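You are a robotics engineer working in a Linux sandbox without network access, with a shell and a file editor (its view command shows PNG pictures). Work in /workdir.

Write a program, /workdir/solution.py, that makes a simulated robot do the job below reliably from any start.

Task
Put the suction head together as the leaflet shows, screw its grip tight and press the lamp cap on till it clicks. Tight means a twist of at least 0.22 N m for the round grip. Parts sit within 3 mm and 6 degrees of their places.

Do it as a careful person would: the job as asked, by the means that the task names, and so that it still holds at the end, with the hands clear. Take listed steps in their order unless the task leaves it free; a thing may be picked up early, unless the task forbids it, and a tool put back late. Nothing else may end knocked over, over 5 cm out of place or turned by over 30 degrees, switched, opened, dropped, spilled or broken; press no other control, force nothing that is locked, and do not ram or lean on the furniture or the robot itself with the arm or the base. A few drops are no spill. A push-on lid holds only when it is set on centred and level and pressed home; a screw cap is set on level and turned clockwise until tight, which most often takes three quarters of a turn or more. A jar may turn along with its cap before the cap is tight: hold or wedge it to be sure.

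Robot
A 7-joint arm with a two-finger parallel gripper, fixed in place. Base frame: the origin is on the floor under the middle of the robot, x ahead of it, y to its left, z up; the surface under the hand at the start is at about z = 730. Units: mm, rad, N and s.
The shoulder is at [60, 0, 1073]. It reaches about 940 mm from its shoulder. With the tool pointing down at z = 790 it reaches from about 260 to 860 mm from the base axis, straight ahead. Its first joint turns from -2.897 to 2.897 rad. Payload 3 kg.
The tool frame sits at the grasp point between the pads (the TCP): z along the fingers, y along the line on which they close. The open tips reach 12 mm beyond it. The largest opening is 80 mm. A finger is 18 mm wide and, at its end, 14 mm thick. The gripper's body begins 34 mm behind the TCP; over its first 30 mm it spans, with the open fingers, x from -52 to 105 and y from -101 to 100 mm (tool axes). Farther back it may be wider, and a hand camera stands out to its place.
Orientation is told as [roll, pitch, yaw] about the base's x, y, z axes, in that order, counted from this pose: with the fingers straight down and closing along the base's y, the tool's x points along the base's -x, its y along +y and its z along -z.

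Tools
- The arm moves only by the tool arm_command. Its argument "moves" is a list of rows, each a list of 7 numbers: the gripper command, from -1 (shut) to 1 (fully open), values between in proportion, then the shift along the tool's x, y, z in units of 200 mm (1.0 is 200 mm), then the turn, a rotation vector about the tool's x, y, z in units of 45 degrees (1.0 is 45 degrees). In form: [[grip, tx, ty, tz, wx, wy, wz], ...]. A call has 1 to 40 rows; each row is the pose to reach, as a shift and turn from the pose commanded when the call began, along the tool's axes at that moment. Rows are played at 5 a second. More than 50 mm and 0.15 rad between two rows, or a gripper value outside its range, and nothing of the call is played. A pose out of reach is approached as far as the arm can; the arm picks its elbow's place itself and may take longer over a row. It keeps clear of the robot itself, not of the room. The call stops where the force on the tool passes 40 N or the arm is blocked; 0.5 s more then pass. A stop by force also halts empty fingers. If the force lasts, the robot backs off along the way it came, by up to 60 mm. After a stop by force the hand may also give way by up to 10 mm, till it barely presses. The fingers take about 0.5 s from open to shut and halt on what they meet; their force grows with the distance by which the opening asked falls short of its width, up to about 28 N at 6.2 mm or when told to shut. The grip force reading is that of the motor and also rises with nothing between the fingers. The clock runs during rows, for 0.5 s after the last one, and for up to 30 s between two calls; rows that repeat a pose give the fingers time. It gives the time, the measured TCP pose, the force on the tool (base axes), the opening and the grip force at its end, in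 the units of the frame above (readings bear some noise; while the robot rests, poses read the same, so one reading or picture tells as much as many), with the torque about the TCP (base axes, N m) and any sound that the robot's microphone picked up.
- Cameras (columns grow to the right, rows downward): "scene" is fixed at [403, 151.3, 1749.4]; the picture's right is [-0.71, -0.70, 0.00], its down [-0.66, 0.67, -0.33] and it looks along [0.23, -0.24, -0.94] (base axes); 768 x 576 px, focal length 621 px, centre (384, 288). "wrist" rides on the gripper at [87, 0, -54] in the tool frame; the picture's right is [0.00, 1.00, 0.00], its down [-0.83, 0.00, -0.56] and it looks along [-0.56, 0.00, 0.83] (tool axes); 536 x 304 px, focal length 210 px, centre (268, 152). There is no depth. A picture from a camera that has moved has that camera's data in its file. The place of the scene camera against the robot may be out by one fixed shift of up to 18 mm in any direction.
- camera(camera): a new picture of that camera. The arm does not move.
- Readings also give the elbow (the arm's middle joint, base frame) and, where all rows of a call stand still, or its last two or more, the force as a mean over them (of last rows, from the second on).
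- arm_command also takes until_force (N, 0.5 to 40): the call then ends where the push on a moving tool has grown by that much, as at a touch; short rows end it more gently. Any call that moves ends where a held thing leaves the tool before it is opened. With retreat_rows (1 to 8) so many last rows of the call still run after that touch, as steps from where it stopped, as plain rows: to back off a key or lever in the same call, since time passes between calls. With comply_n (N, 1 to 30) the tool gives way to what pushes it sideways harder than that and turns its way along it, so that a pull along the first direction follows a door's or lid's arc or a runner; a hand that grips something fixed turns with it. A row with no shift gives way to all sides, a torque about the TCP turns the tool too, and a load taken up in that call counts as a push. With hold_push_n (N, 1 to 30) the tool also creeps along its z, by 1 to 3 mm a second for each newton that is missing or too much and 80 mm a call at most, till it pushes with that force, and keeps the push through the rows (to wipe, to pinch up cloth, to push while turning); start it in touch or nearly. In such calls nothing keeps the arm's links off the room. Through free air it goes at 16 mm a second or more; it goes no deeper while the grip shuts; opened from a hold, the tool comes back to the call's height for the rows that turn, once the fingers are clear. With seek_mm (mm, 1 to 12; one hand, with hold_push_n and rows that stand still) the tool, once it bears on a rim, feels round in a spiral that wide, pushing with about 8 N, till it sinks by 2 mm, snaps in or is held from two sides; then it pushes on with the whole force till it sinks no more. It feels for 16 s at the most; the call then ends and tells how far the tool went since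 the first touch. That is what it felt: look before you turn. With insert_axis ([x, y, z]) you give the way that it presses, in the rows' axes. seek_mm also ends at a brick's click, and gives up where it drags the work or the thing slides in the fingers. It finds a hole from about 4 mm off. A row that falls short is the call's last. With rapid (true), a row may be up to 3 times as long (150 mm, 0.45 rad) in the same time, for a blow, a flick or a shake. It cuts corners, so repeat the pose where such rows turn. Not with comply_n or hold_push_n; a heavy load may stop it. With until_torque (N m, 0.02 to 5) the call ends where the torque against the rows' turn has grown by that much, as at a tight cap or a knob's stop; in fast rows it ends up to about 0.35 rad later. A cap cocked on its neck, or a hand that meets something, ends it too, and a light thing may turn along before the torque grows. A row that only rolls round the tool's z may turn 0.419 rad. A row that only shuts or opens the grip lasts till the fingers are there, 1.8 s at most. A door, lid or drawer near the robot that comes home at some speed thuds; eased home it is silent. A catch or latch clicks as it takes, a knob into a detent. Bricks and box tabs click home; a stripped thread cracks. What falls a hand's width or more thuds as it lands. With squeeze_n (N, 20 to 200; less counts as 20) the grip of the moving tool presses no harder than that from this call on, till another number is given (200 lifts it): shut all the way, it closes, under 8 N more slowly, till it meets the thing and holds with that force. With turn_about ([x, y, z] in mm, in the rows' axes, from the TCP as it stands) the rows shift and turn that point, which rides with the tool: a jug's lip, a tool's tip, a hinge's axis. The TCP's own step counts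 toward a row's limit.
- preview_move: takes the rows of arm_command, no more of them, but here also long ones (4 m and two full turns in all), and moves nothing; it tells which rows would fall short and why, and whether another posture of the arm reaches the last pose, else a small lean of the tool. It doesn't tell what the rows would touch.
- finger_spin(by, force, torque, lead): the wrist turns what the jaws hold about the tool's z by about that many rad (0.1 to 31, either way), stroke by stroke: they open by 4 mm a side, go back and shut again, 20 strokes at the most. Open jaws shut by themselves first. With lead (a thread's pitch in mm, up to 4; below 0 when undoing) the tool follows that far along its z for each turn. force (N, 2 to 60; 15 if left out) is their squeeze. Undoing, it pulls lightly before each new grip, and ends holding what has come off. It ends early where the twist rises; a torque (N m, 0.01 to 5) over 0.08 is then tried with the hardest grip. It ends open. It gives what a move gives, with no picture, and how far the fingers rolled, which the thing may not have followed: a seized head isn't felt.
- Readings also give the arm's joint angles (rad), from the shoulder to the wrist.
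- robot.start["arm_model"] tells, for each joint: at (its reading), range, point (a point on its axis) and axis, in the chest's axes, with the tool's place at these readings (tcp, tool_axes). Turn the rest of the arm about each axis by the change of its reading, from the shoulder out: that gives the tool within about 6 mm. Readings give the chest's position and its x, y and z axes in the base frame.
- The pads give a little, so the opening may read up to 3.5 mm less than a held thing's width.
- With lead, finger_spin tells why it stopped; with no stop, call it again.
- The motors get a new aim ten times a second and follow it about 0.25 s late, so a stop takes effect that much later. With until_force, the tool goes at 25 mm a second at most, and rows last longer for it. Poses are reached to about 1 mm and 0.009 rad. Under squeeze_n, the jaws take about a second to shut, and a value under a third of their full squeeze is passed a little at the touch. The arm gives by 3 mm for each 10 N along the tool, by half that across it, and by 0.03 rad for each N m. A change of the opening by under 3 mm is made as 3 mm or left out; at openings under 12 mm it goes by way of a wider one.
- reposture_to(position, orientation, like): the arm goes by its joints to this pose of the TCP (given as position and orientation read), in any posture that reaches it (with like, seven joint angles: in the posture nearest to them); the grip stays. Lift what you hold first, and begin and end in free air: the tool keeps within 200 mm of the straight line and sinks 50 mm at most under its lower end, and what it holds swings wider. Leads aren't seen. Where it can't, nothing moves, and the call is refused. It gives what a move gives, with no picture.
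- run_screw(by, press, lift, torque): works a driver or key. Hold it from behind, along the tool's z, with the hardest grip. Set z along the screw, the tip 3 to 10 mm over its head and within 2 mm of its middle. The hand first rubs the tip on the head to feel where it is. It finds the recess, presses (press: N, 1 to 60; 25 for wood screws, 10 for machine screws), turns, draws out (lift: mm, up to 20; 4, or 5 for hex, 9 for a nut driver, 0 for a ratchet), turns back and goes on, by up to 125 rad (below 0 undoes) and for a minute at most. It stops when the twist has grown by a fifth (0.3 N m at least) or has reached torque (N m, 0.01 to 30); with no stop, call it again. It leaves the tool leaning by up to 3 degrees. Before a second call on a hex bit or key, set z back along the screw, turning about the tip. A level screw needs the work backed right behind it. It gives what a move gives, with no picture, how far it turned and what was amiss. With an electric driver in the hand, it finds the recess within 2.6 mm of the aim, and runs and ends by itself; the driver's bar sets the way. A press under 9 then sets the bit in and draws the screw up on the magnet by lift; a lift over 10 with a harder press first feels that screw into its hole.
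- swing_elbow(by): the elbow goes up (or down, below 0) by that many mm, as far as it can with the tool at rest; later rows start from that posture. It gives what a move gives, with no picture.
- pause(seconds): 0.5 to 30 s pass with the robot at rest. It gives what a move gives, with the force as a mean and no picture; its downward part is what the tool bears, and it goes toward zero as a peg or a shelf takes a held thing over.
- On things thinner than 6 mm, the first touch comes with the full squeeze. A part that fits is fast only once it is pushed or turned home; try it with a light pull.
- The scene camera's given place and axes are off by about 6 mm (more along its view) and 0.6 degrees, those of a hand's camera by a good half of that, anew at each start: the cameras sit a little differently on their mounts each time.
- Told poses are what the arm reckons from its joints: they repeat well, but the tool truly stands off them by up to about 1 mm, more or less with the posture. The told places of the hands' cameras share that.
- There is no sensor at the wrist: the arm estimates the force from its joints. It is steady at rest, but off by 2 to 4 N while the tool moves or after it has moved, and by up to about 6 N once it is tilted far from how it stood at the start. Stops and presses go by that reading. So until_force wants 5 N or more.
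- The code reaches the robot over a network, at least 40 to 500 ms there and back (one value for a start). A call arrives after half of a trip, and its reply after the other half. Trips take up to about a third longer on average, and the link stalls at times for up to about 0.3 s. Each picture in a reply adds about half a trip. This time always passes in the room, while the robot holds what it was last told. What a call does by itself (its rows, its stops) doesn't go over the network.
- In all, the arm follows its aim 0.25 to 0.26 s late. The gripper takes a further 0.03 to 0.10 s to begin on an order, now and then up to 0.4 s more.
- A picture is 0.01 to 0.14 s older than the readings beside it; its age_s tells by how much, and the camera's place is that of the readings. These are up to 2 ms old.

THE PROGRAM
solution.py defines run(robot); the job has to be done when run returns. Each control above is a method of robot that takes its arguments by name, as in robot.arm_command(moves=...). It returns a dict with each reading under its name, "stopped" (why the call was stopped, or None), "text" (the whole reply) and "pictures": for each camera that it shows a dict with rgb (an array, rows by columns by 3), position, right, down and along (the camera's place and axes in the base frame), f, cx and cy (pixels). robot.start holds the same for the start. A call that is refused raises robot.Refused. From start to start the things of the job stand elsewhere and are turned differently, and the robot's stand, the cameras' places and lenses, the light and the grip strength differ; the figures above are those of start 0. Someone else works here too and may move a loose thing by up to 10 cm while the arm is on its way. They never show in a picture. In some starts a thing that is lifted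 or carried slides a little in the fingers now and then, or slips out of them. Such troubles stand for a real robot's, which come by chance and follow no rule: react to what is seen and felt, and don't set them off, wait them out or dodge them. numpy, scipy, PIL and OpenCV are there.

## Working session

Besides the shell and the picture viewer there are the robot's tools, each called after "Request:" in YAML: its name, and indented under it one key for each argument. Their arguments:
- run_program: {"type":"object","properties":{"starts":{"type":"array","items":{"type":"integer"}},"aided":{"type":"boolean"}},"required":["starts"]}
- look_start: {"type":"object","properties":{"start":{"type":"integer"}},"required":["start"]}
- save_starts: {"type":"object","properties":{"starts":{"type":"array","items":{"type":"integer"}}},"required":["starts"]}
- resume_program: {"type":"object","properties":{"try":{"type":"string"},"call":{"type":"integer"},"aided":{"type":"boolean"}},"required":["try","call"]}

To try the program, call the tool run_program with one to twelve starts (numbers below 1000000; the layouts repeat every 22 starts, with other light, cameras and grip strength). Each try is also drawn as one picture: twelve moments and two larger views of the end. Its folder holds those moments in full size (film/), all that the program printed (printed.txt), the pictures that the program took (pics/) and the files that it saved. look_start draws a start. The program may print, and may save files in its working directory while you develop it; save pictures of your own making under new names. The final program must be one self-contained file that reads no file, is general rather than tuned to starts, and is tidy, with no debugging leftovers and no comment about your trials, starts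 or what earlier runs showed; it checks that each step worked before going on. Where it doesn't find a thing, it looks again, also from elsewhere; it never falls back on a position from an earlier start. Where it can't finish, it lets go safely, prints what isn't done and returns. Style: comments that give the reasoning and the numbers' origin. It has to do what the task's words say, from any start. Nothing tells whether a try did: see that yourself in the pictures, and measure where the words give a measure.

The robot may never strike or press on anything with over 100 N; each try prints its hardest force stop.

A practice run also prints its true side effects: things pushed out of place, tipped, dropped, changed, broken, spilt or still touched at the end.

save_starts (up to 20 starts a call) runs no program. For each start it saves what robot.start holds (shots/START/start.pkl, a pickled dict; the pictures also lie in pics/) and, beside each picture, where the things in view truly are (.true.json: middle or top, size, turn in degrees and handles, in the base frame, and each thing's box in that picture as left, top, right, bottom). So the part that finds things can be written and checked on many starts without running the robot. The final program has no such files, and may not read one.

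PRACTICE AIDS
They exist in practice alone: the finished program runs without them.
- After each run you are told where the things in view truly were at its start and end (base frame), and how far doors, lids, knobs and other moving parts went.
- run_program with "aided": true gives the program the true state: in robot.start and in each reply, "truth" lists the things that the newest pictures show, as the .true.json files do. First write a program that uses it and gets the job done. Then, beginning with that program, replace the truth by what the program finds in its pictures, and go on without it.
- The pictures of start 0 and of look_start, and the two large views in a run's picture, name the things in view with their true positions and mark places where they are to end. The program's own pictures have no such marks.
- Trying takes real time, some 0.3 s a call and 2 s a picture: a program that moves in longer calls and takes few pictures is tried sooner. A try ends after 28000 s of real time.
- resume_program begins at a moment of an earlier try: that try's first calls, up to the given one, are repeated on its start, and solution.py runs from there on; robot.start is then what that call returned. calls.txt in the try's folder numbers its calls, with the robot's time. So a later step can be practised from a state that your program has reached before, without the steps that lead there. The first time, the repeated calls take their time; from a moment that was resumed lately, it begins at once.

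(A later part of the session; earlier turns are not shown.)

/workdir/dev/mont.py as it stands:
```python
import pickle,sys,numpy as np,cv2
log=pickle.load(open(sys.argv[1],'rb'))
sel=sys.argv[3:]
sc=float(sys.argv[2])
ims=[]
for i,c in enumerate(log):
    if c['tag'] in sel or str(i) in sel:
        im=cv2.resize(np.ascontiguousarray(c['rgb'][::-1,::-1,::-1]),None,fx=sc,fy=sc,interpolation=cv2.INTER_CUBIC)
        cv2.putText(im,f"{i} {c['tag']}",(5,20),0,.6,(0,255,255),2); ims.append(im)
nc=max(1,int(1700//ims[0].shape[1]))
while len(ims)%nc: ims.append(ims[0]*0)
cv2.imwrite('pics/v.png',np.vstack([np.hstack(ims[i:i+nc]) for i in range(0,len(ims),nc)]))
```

View /workdir/pics/v2.png

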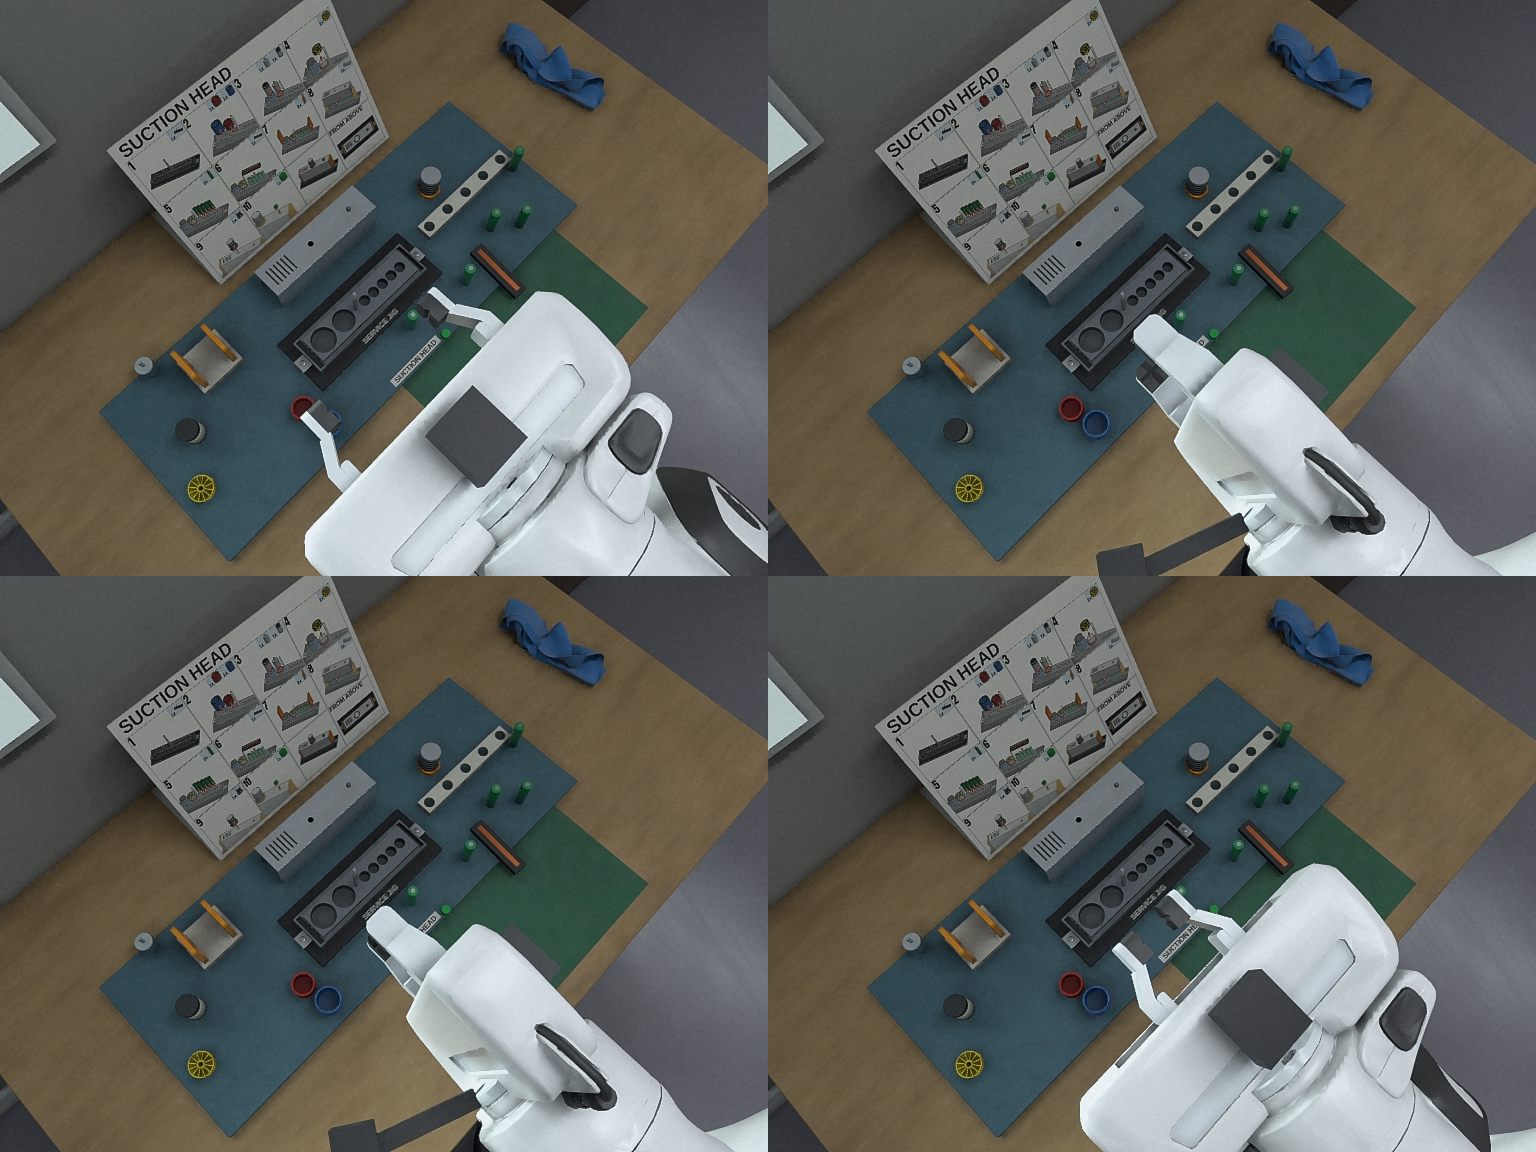

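View /workdir/pics/v.png

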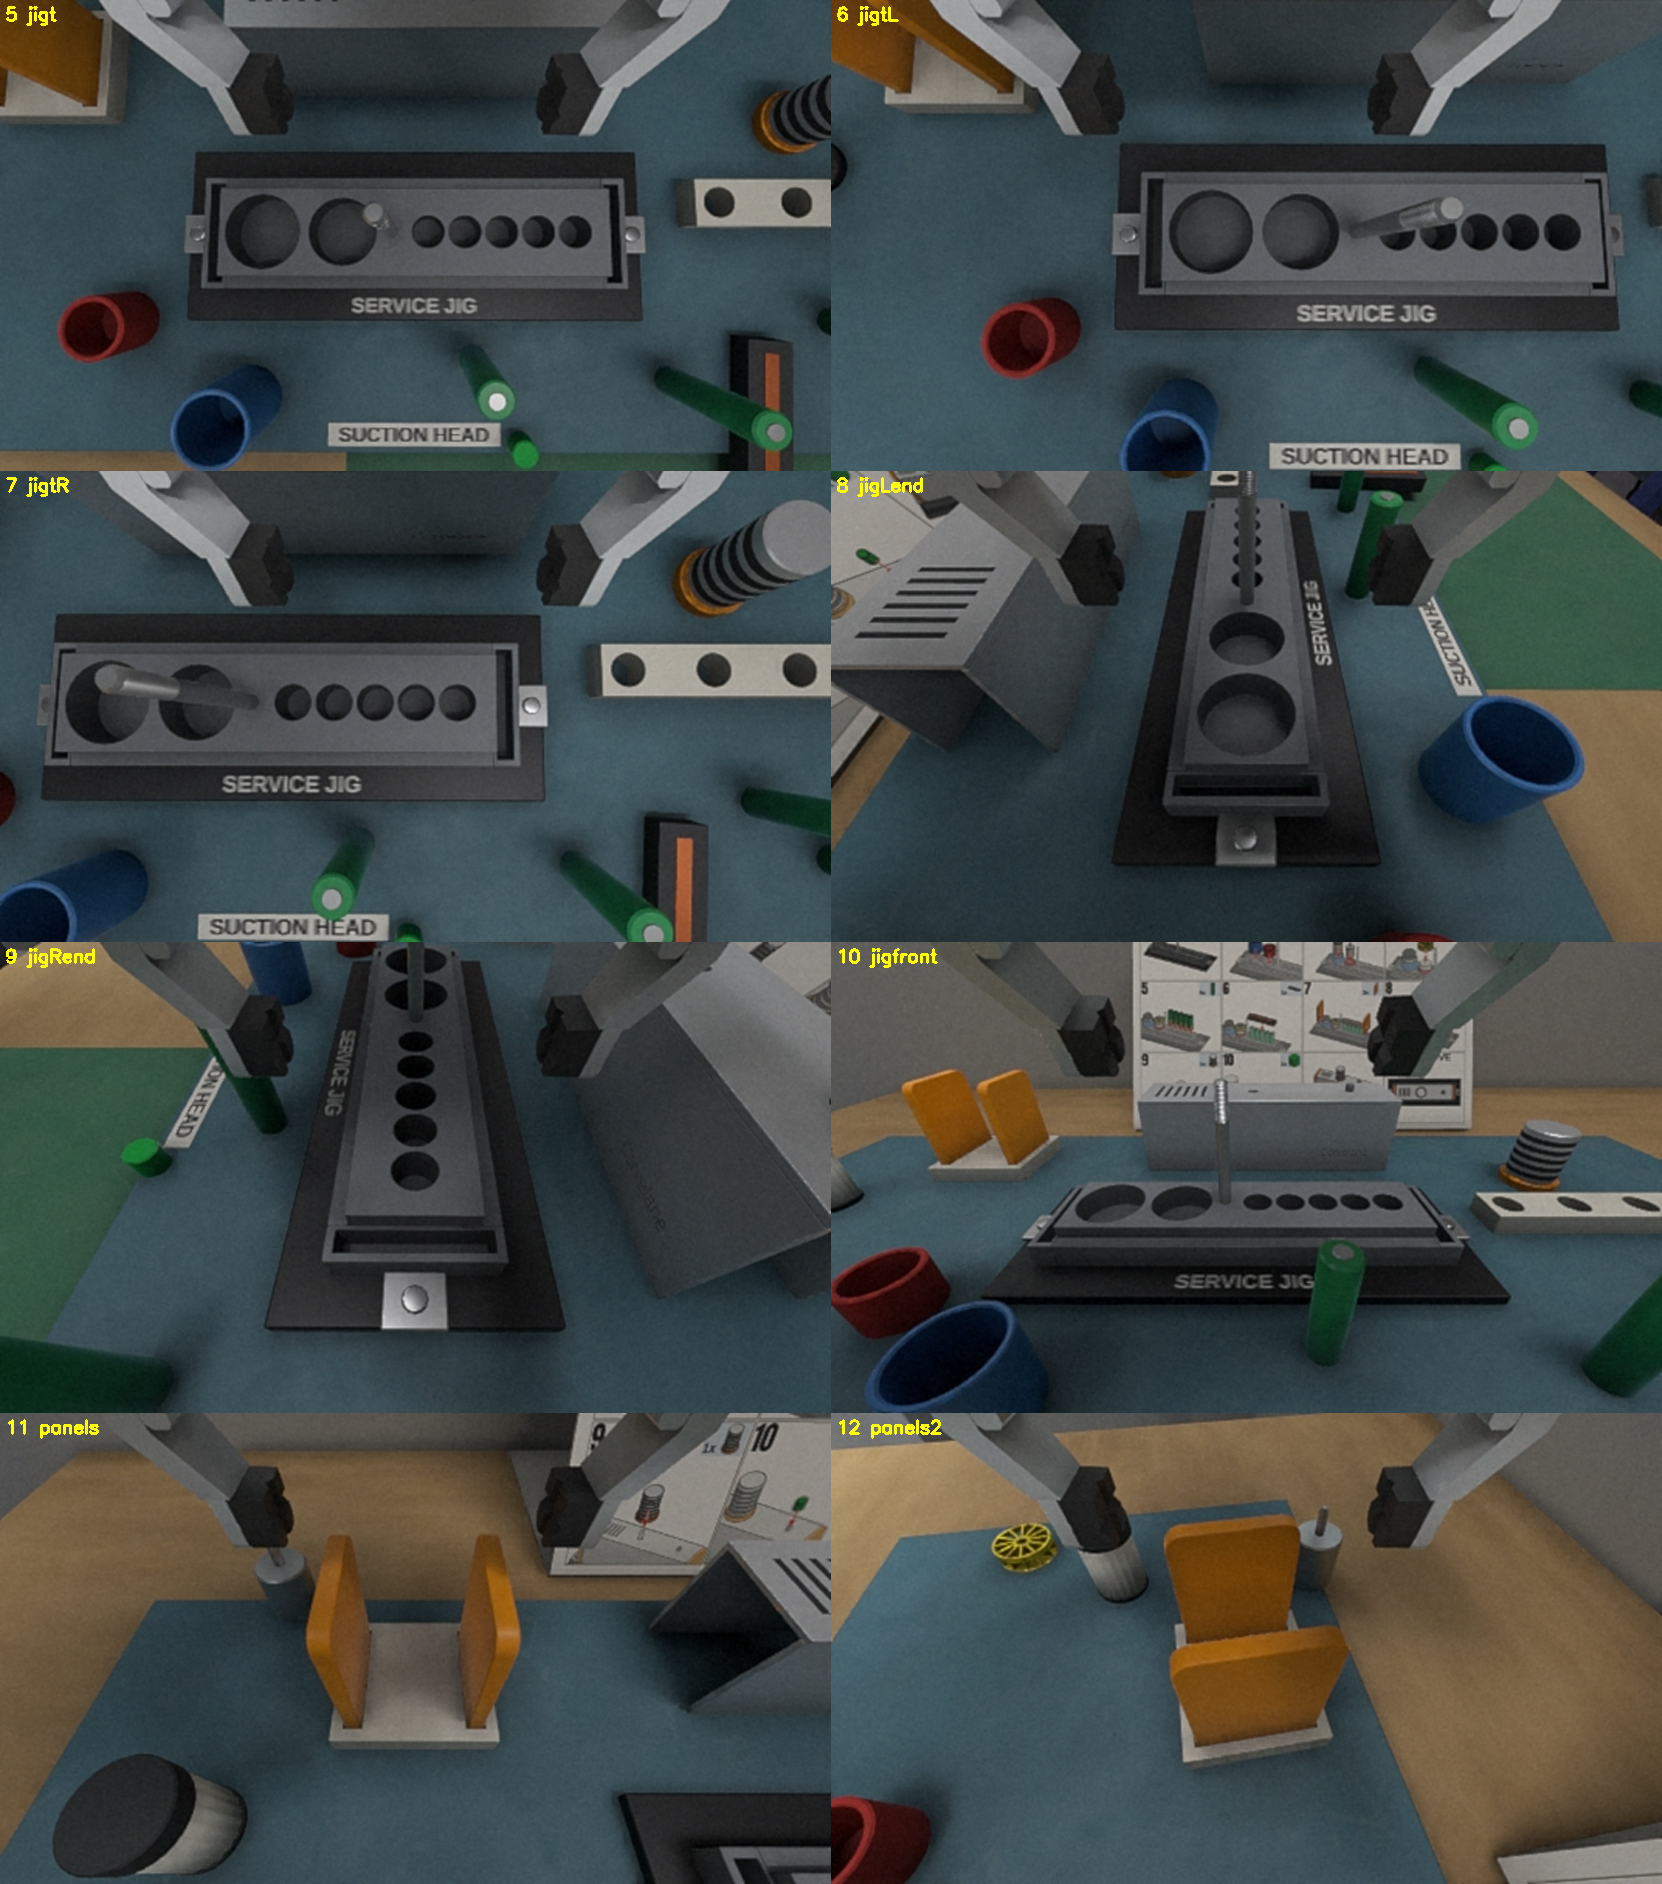

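```bash
cd /workdir; python3 - <<'E'
import pickle,cv2,numpy as np
log=pickle.load(open('runs/005_start0/log.pkl','rb'))
print([(i,c['tag']) for i,c in enumerate(log)])
ims=[]
for c in log:
    if c['tag'].rstrip('2') in ('cup','mount','imp','filt','motor','cell','cap','bar','grip'):
        ims.append(cv2.resize(c['rgb'][::-1,::-1,::-1][72:232,168:368],None,fx=2,fy=2,interpolation=cv2.INTER_CUBIC))
ims+= [ims[0]*0]*2
cv2.imwrite('pics/v2.png',np.vstack([np.hstack(ims[i:i+4]) for i in range(0,20,4)]))
E
python3 dev/mont.py runs/005_start0/log.pkl 2.5 15 17
```

```text
[(0, 'jig0'), (1, 'jig45'), (2, 'jig90'), (3, 'jig-45'), (4, 'jig-90'), (5, 'jigt'), (6, 'jigtL'), (7, 'jigtR'), (8, 'jigLend'), (9, 'jigRend'), (10, 'jigfront'), (11, 'panels'), (12, 'panels2'), (13, 'cover'), (14, 'cover2'), (15, 'leaf'), (16, 'leaf'), (17, 'leaf'), (18, 'cup'), (19, 'cup2'), (20, 'mount'), (21, 'mount2'), (22, 'imp'), (23, 'imp2'), (24, 'filt'), (25, 'filt2'), (26, 'motor'), (27, 'motor2'), (28, 'cell'), (29, 'cell2'), (30, 'cap'), (31, 'cap2'), (32, 'bar'), (33, 'bar2'), (34, 'grip'), (35, 'grip2'), (36, 'hand'), (37, 'hand2'), (38, 'hand3'), (39, 'f'), (40, 'hand4')]
```

View /workdir/pics/v2.png

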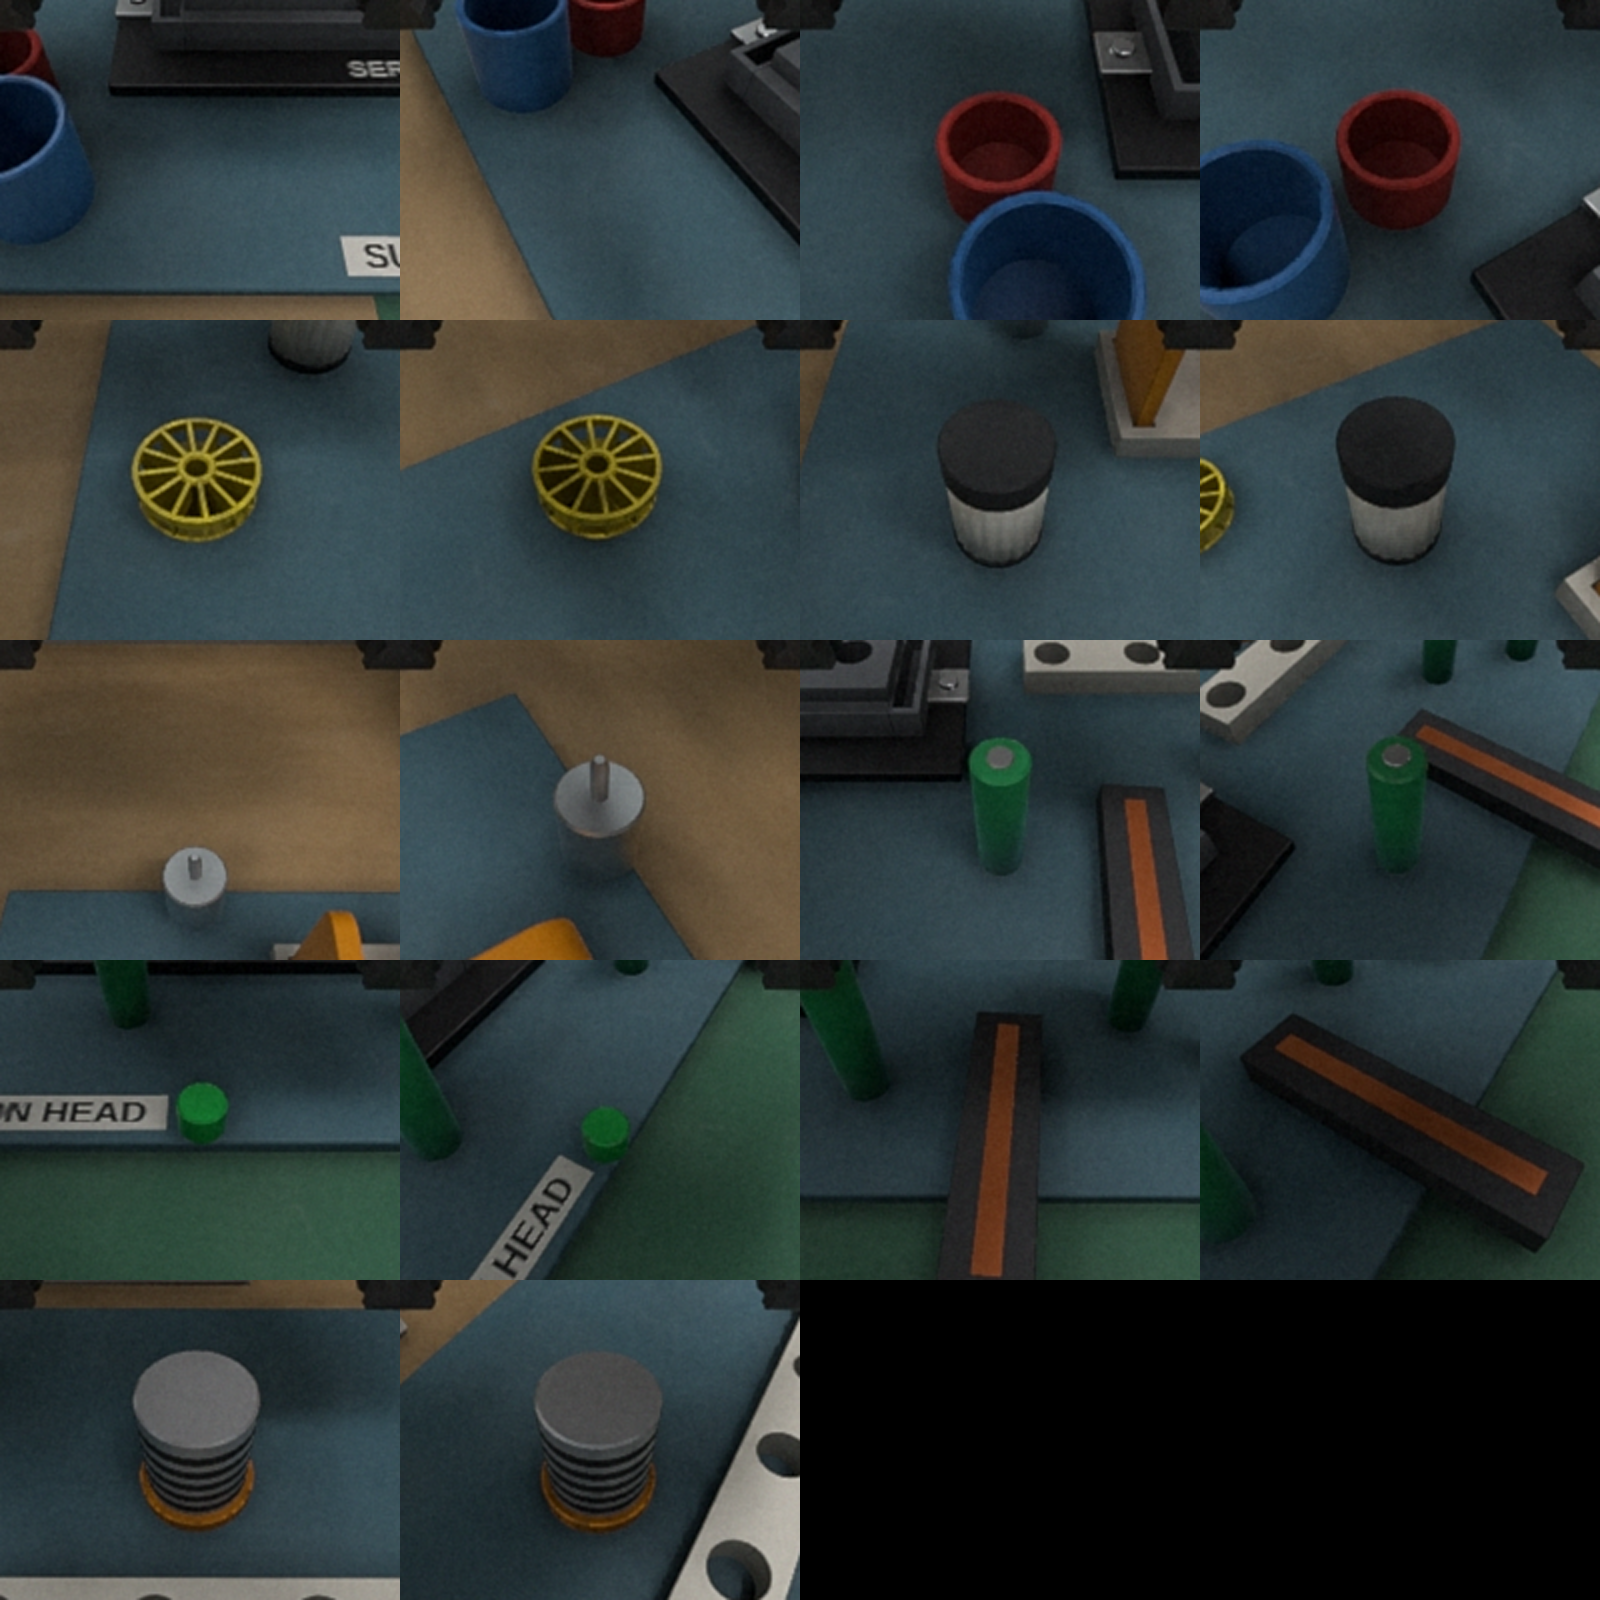

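View /workdir/pics/v.png

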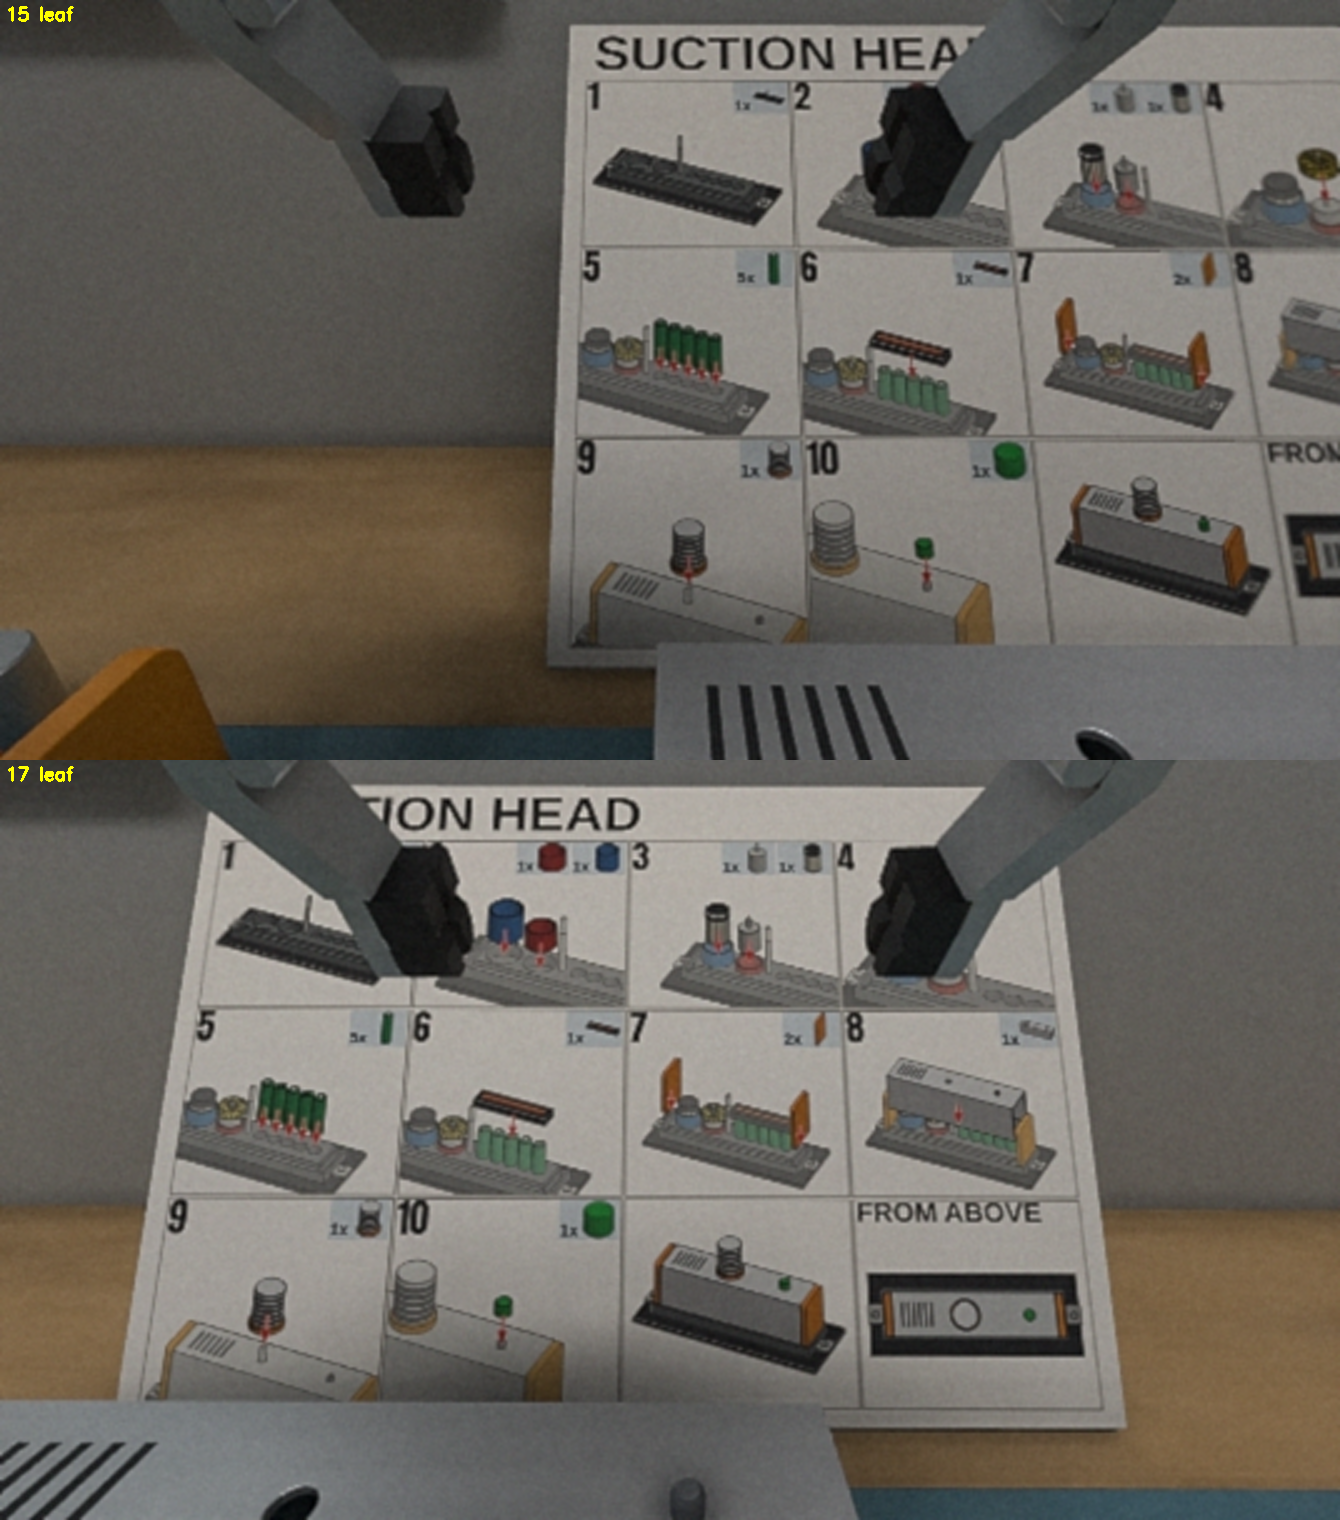

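```bash
cd /workdir; python3 - <<'E'
import pickle,cv2,numpy as np
log=pickle.load(open('runs/005_start0/log.pkl','rb'))
def up(im,s): return cv2.resize(np.clip((im/255.)**.6*255,0,255).astype(np.uint8)[...,::-1],None,fx=s,fy=s,interpolation=cv2.INTER_CUBIC)
a=up(log[36]['rgb'][270:490,280:520],3.5); b=up(log[37]['rgb'][290:510,350:590],3.5)
c=up(log[39]['rgb'][200:304,148:388],3.5); d=up(log[15]['rgb'][200:304,300:536],3.5); d=cv2.resize(d,(c.shape[1],c.shape[0]))
cv2.imwrite('pics/v2.png',np.vstack([np.hstack([a,b]),np.hstack([c,d])]))
for i in (36,37,39,0,1): print({k:v for k,v in log[i].items() if k!='rgb'})
E
```

```text
{'position': array([ 403. ,  151.3, 1749.4]), 'right': array([-0.7147, -0.6995,  0.    ]), 'down': array([-0.6595,  0.6738, -0.3333]), 'along': array([ 0.2332, -0.2382, -0.9428]), 'f': 621.0, 'cx': 384.0, 'cy': 288.0, 'age_s': 0.076, 'p': array([ 451. ,  103.6, 1398.1]), 'R': array([[-0.0018757 ,  0.00199586,  0.99999625],
       [-0.00441433,  0.99998825, -0.00200412],
       [-0.9999885 , -0.00441807, -0.00186687]]), 'tag': 'hand', 'truth': None, 'w': 79.9}
{'position': array([ 403. ,  151.3, 1749.4]), 'right': array([-0.7147, -0.6995,  0.    ]), 'down': array([-0.6595,  0.6738, -0.3333]), 'along': array([ 0.2332, -0.2382, -0.9428]), 'f': 621.0, 'cx': 384.0, 'cy': 288.0, 'age_s': 0.045, 'p': array([ 450.2,  100. , 1399.6]), 'R': array([[ 0.00220364, -0.00119265,  0.99999686],
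       [ 0.99998507,  0.00500262, -0.00219765],
       [-0.00499998,  0.99998678,  0.00120366]]), 'tag': 'hand2', 'truth': None, 'w': 79.9}
{'position': array([ 397.6,  184.9, 1400.2]), 'right': array([-0.0012,  0.0048,  1.    ]), 'down': array([-0.5641, -0.8257,  0.0033]), 'along': array([ 0.8257, -0.5642,  0.0038]), 'f': 210.2, 'cx': 268.0, 'cy': 152.0, 'age_s': 0.027, 'p': array([ 450.2,   99.9, 1399.6]), 'R': array([[ 0.00220362, -0.00118824,  0.99999687],
       [ 0.99997307,  0.00700257, -0.00219524],
       [-0.00699994,  0.99997478,  0.00120364]]), 'tag': 'f', 'truth': None, 'w': 19.4}
{'position': array([520.6, -52. , 943.7]), 'right': array([-0.    ,  1.    ,  0.0016]), 'down': array([ 8.269e-01, -8.000e-04,  5.622e-01]), 'along': array([ 0.5622,  0.0013, -0.8269]), 'f': 210.2, 'cx': 268.0, 'cy': 152.0, 'age_s': 0.019, 'p': array([606.1, -50.5, 889. ]), 'R': array([[-1.,  0.,  0.],
       [ 0.,  1.,  0.],
       [ 0.,  0., -1.]]), 'tag': 'jig0', 'truth': None, 'w': 79.9}
{'position': array([ 555.5, -137.4,  943.6]), 'right': array([-0.7062,  0.708 ,  0.0025]), 'down': array([0.5866, 0.5831, 0.562 ]), 'along': array([ 0.3964,  0.3983, -0.8272]), 'f': 210.2, 'cx': 268.0, 'cy': 152.0, 'age_s': 0.038, 'p': array([615.9, -74.7, 888.8]), 'R': array([[-7.07386854e-01, -7.06820938e-01, -2.82842219e-03],
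       [-7.06823767e-01,  7.07389682e-01,  1.12900267e-06],
       [ 1.99999867e-03,  1.99999467e-03, -9.99996000e-01]]), 'tag': 'jig45', 'truth': None, 'w': 79.9}
```

View /workdir/pics/v2.png

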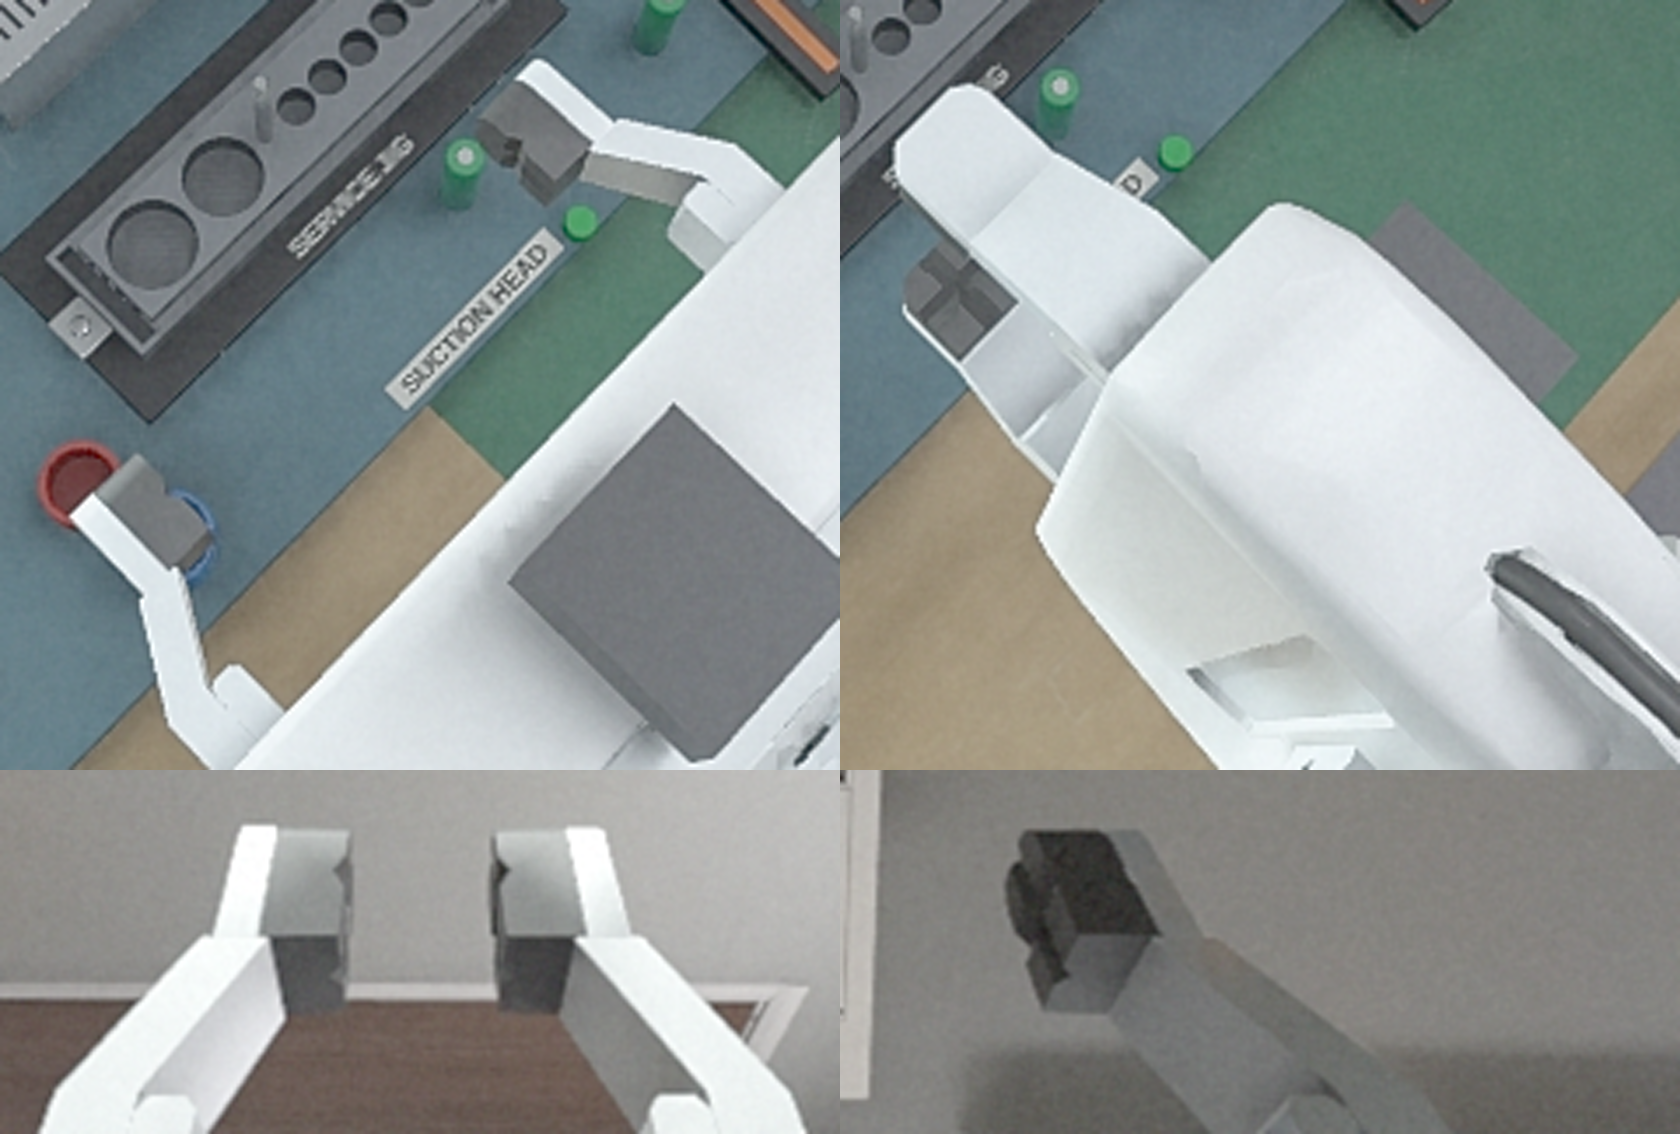

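```bash
cd /workdir; cat > dev/tri.py <<'E'
import pickle,cv2,numpy as np
def proj(c,P):
    d=P-c['position']; z=d@c['along']
    return np.stack([c['cx']+c['f']*(d@c['right'])/z,c['cy']+c['f']*(d@c['down'])/z],-1)
def ortho(c,x0,x1,y0,y1,z,s):
    X,Y=np.meshgrid(np.arange(x1,x0,-1/s),np.arange(y1,y0,-1/s),indexing='ij')
    uv=proj(c,np.stack([X,Y,X*0+z],-1)).astype(np.float32)
    im=cv2.remap(np.ascontiguousarray(c['rgb']),uv[...,0]-.5,uv[...,1]-.5,cv2.INTER_CUBIC)
    im=np.clip((im/255.)**.6*300,0,255).astype(np.uint8)[...,::-1].copy()
    for y in range(int(np.ceil(y0/10))*10,int(y1),10):
        k=int((y1-y)*s); cv2.line(im,(k,0),(k,14 if y%50==0 else 7),(0,255,255)); 
        if y%50==0: cv2.putText(im,str(y),(k,25),0,.45,(0,255,255))
    for x in range(int(np.ceil(x0/10))*10,int(x1),10):
        k=int((x1-x)*s); cv2.line(im,(0,k),(7,k),(0,255,255))
        if x%20==0: cv2.putText(im,str(x),(8,k+4),0,.45,(0,255,255))
    return im
E
python3 - <<'E'
import sys; sys.path.insert(0,'dev')
from tri import *
log=pickle.load(open('runs/005_start0/log.pkl','rb'))
cv2.imwrite('pics/v.png',np.vstack([ortho(log[i],595,690,-200,100,760,5) for i in (6,7,0)]))
E
```

```text
(no output)
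```

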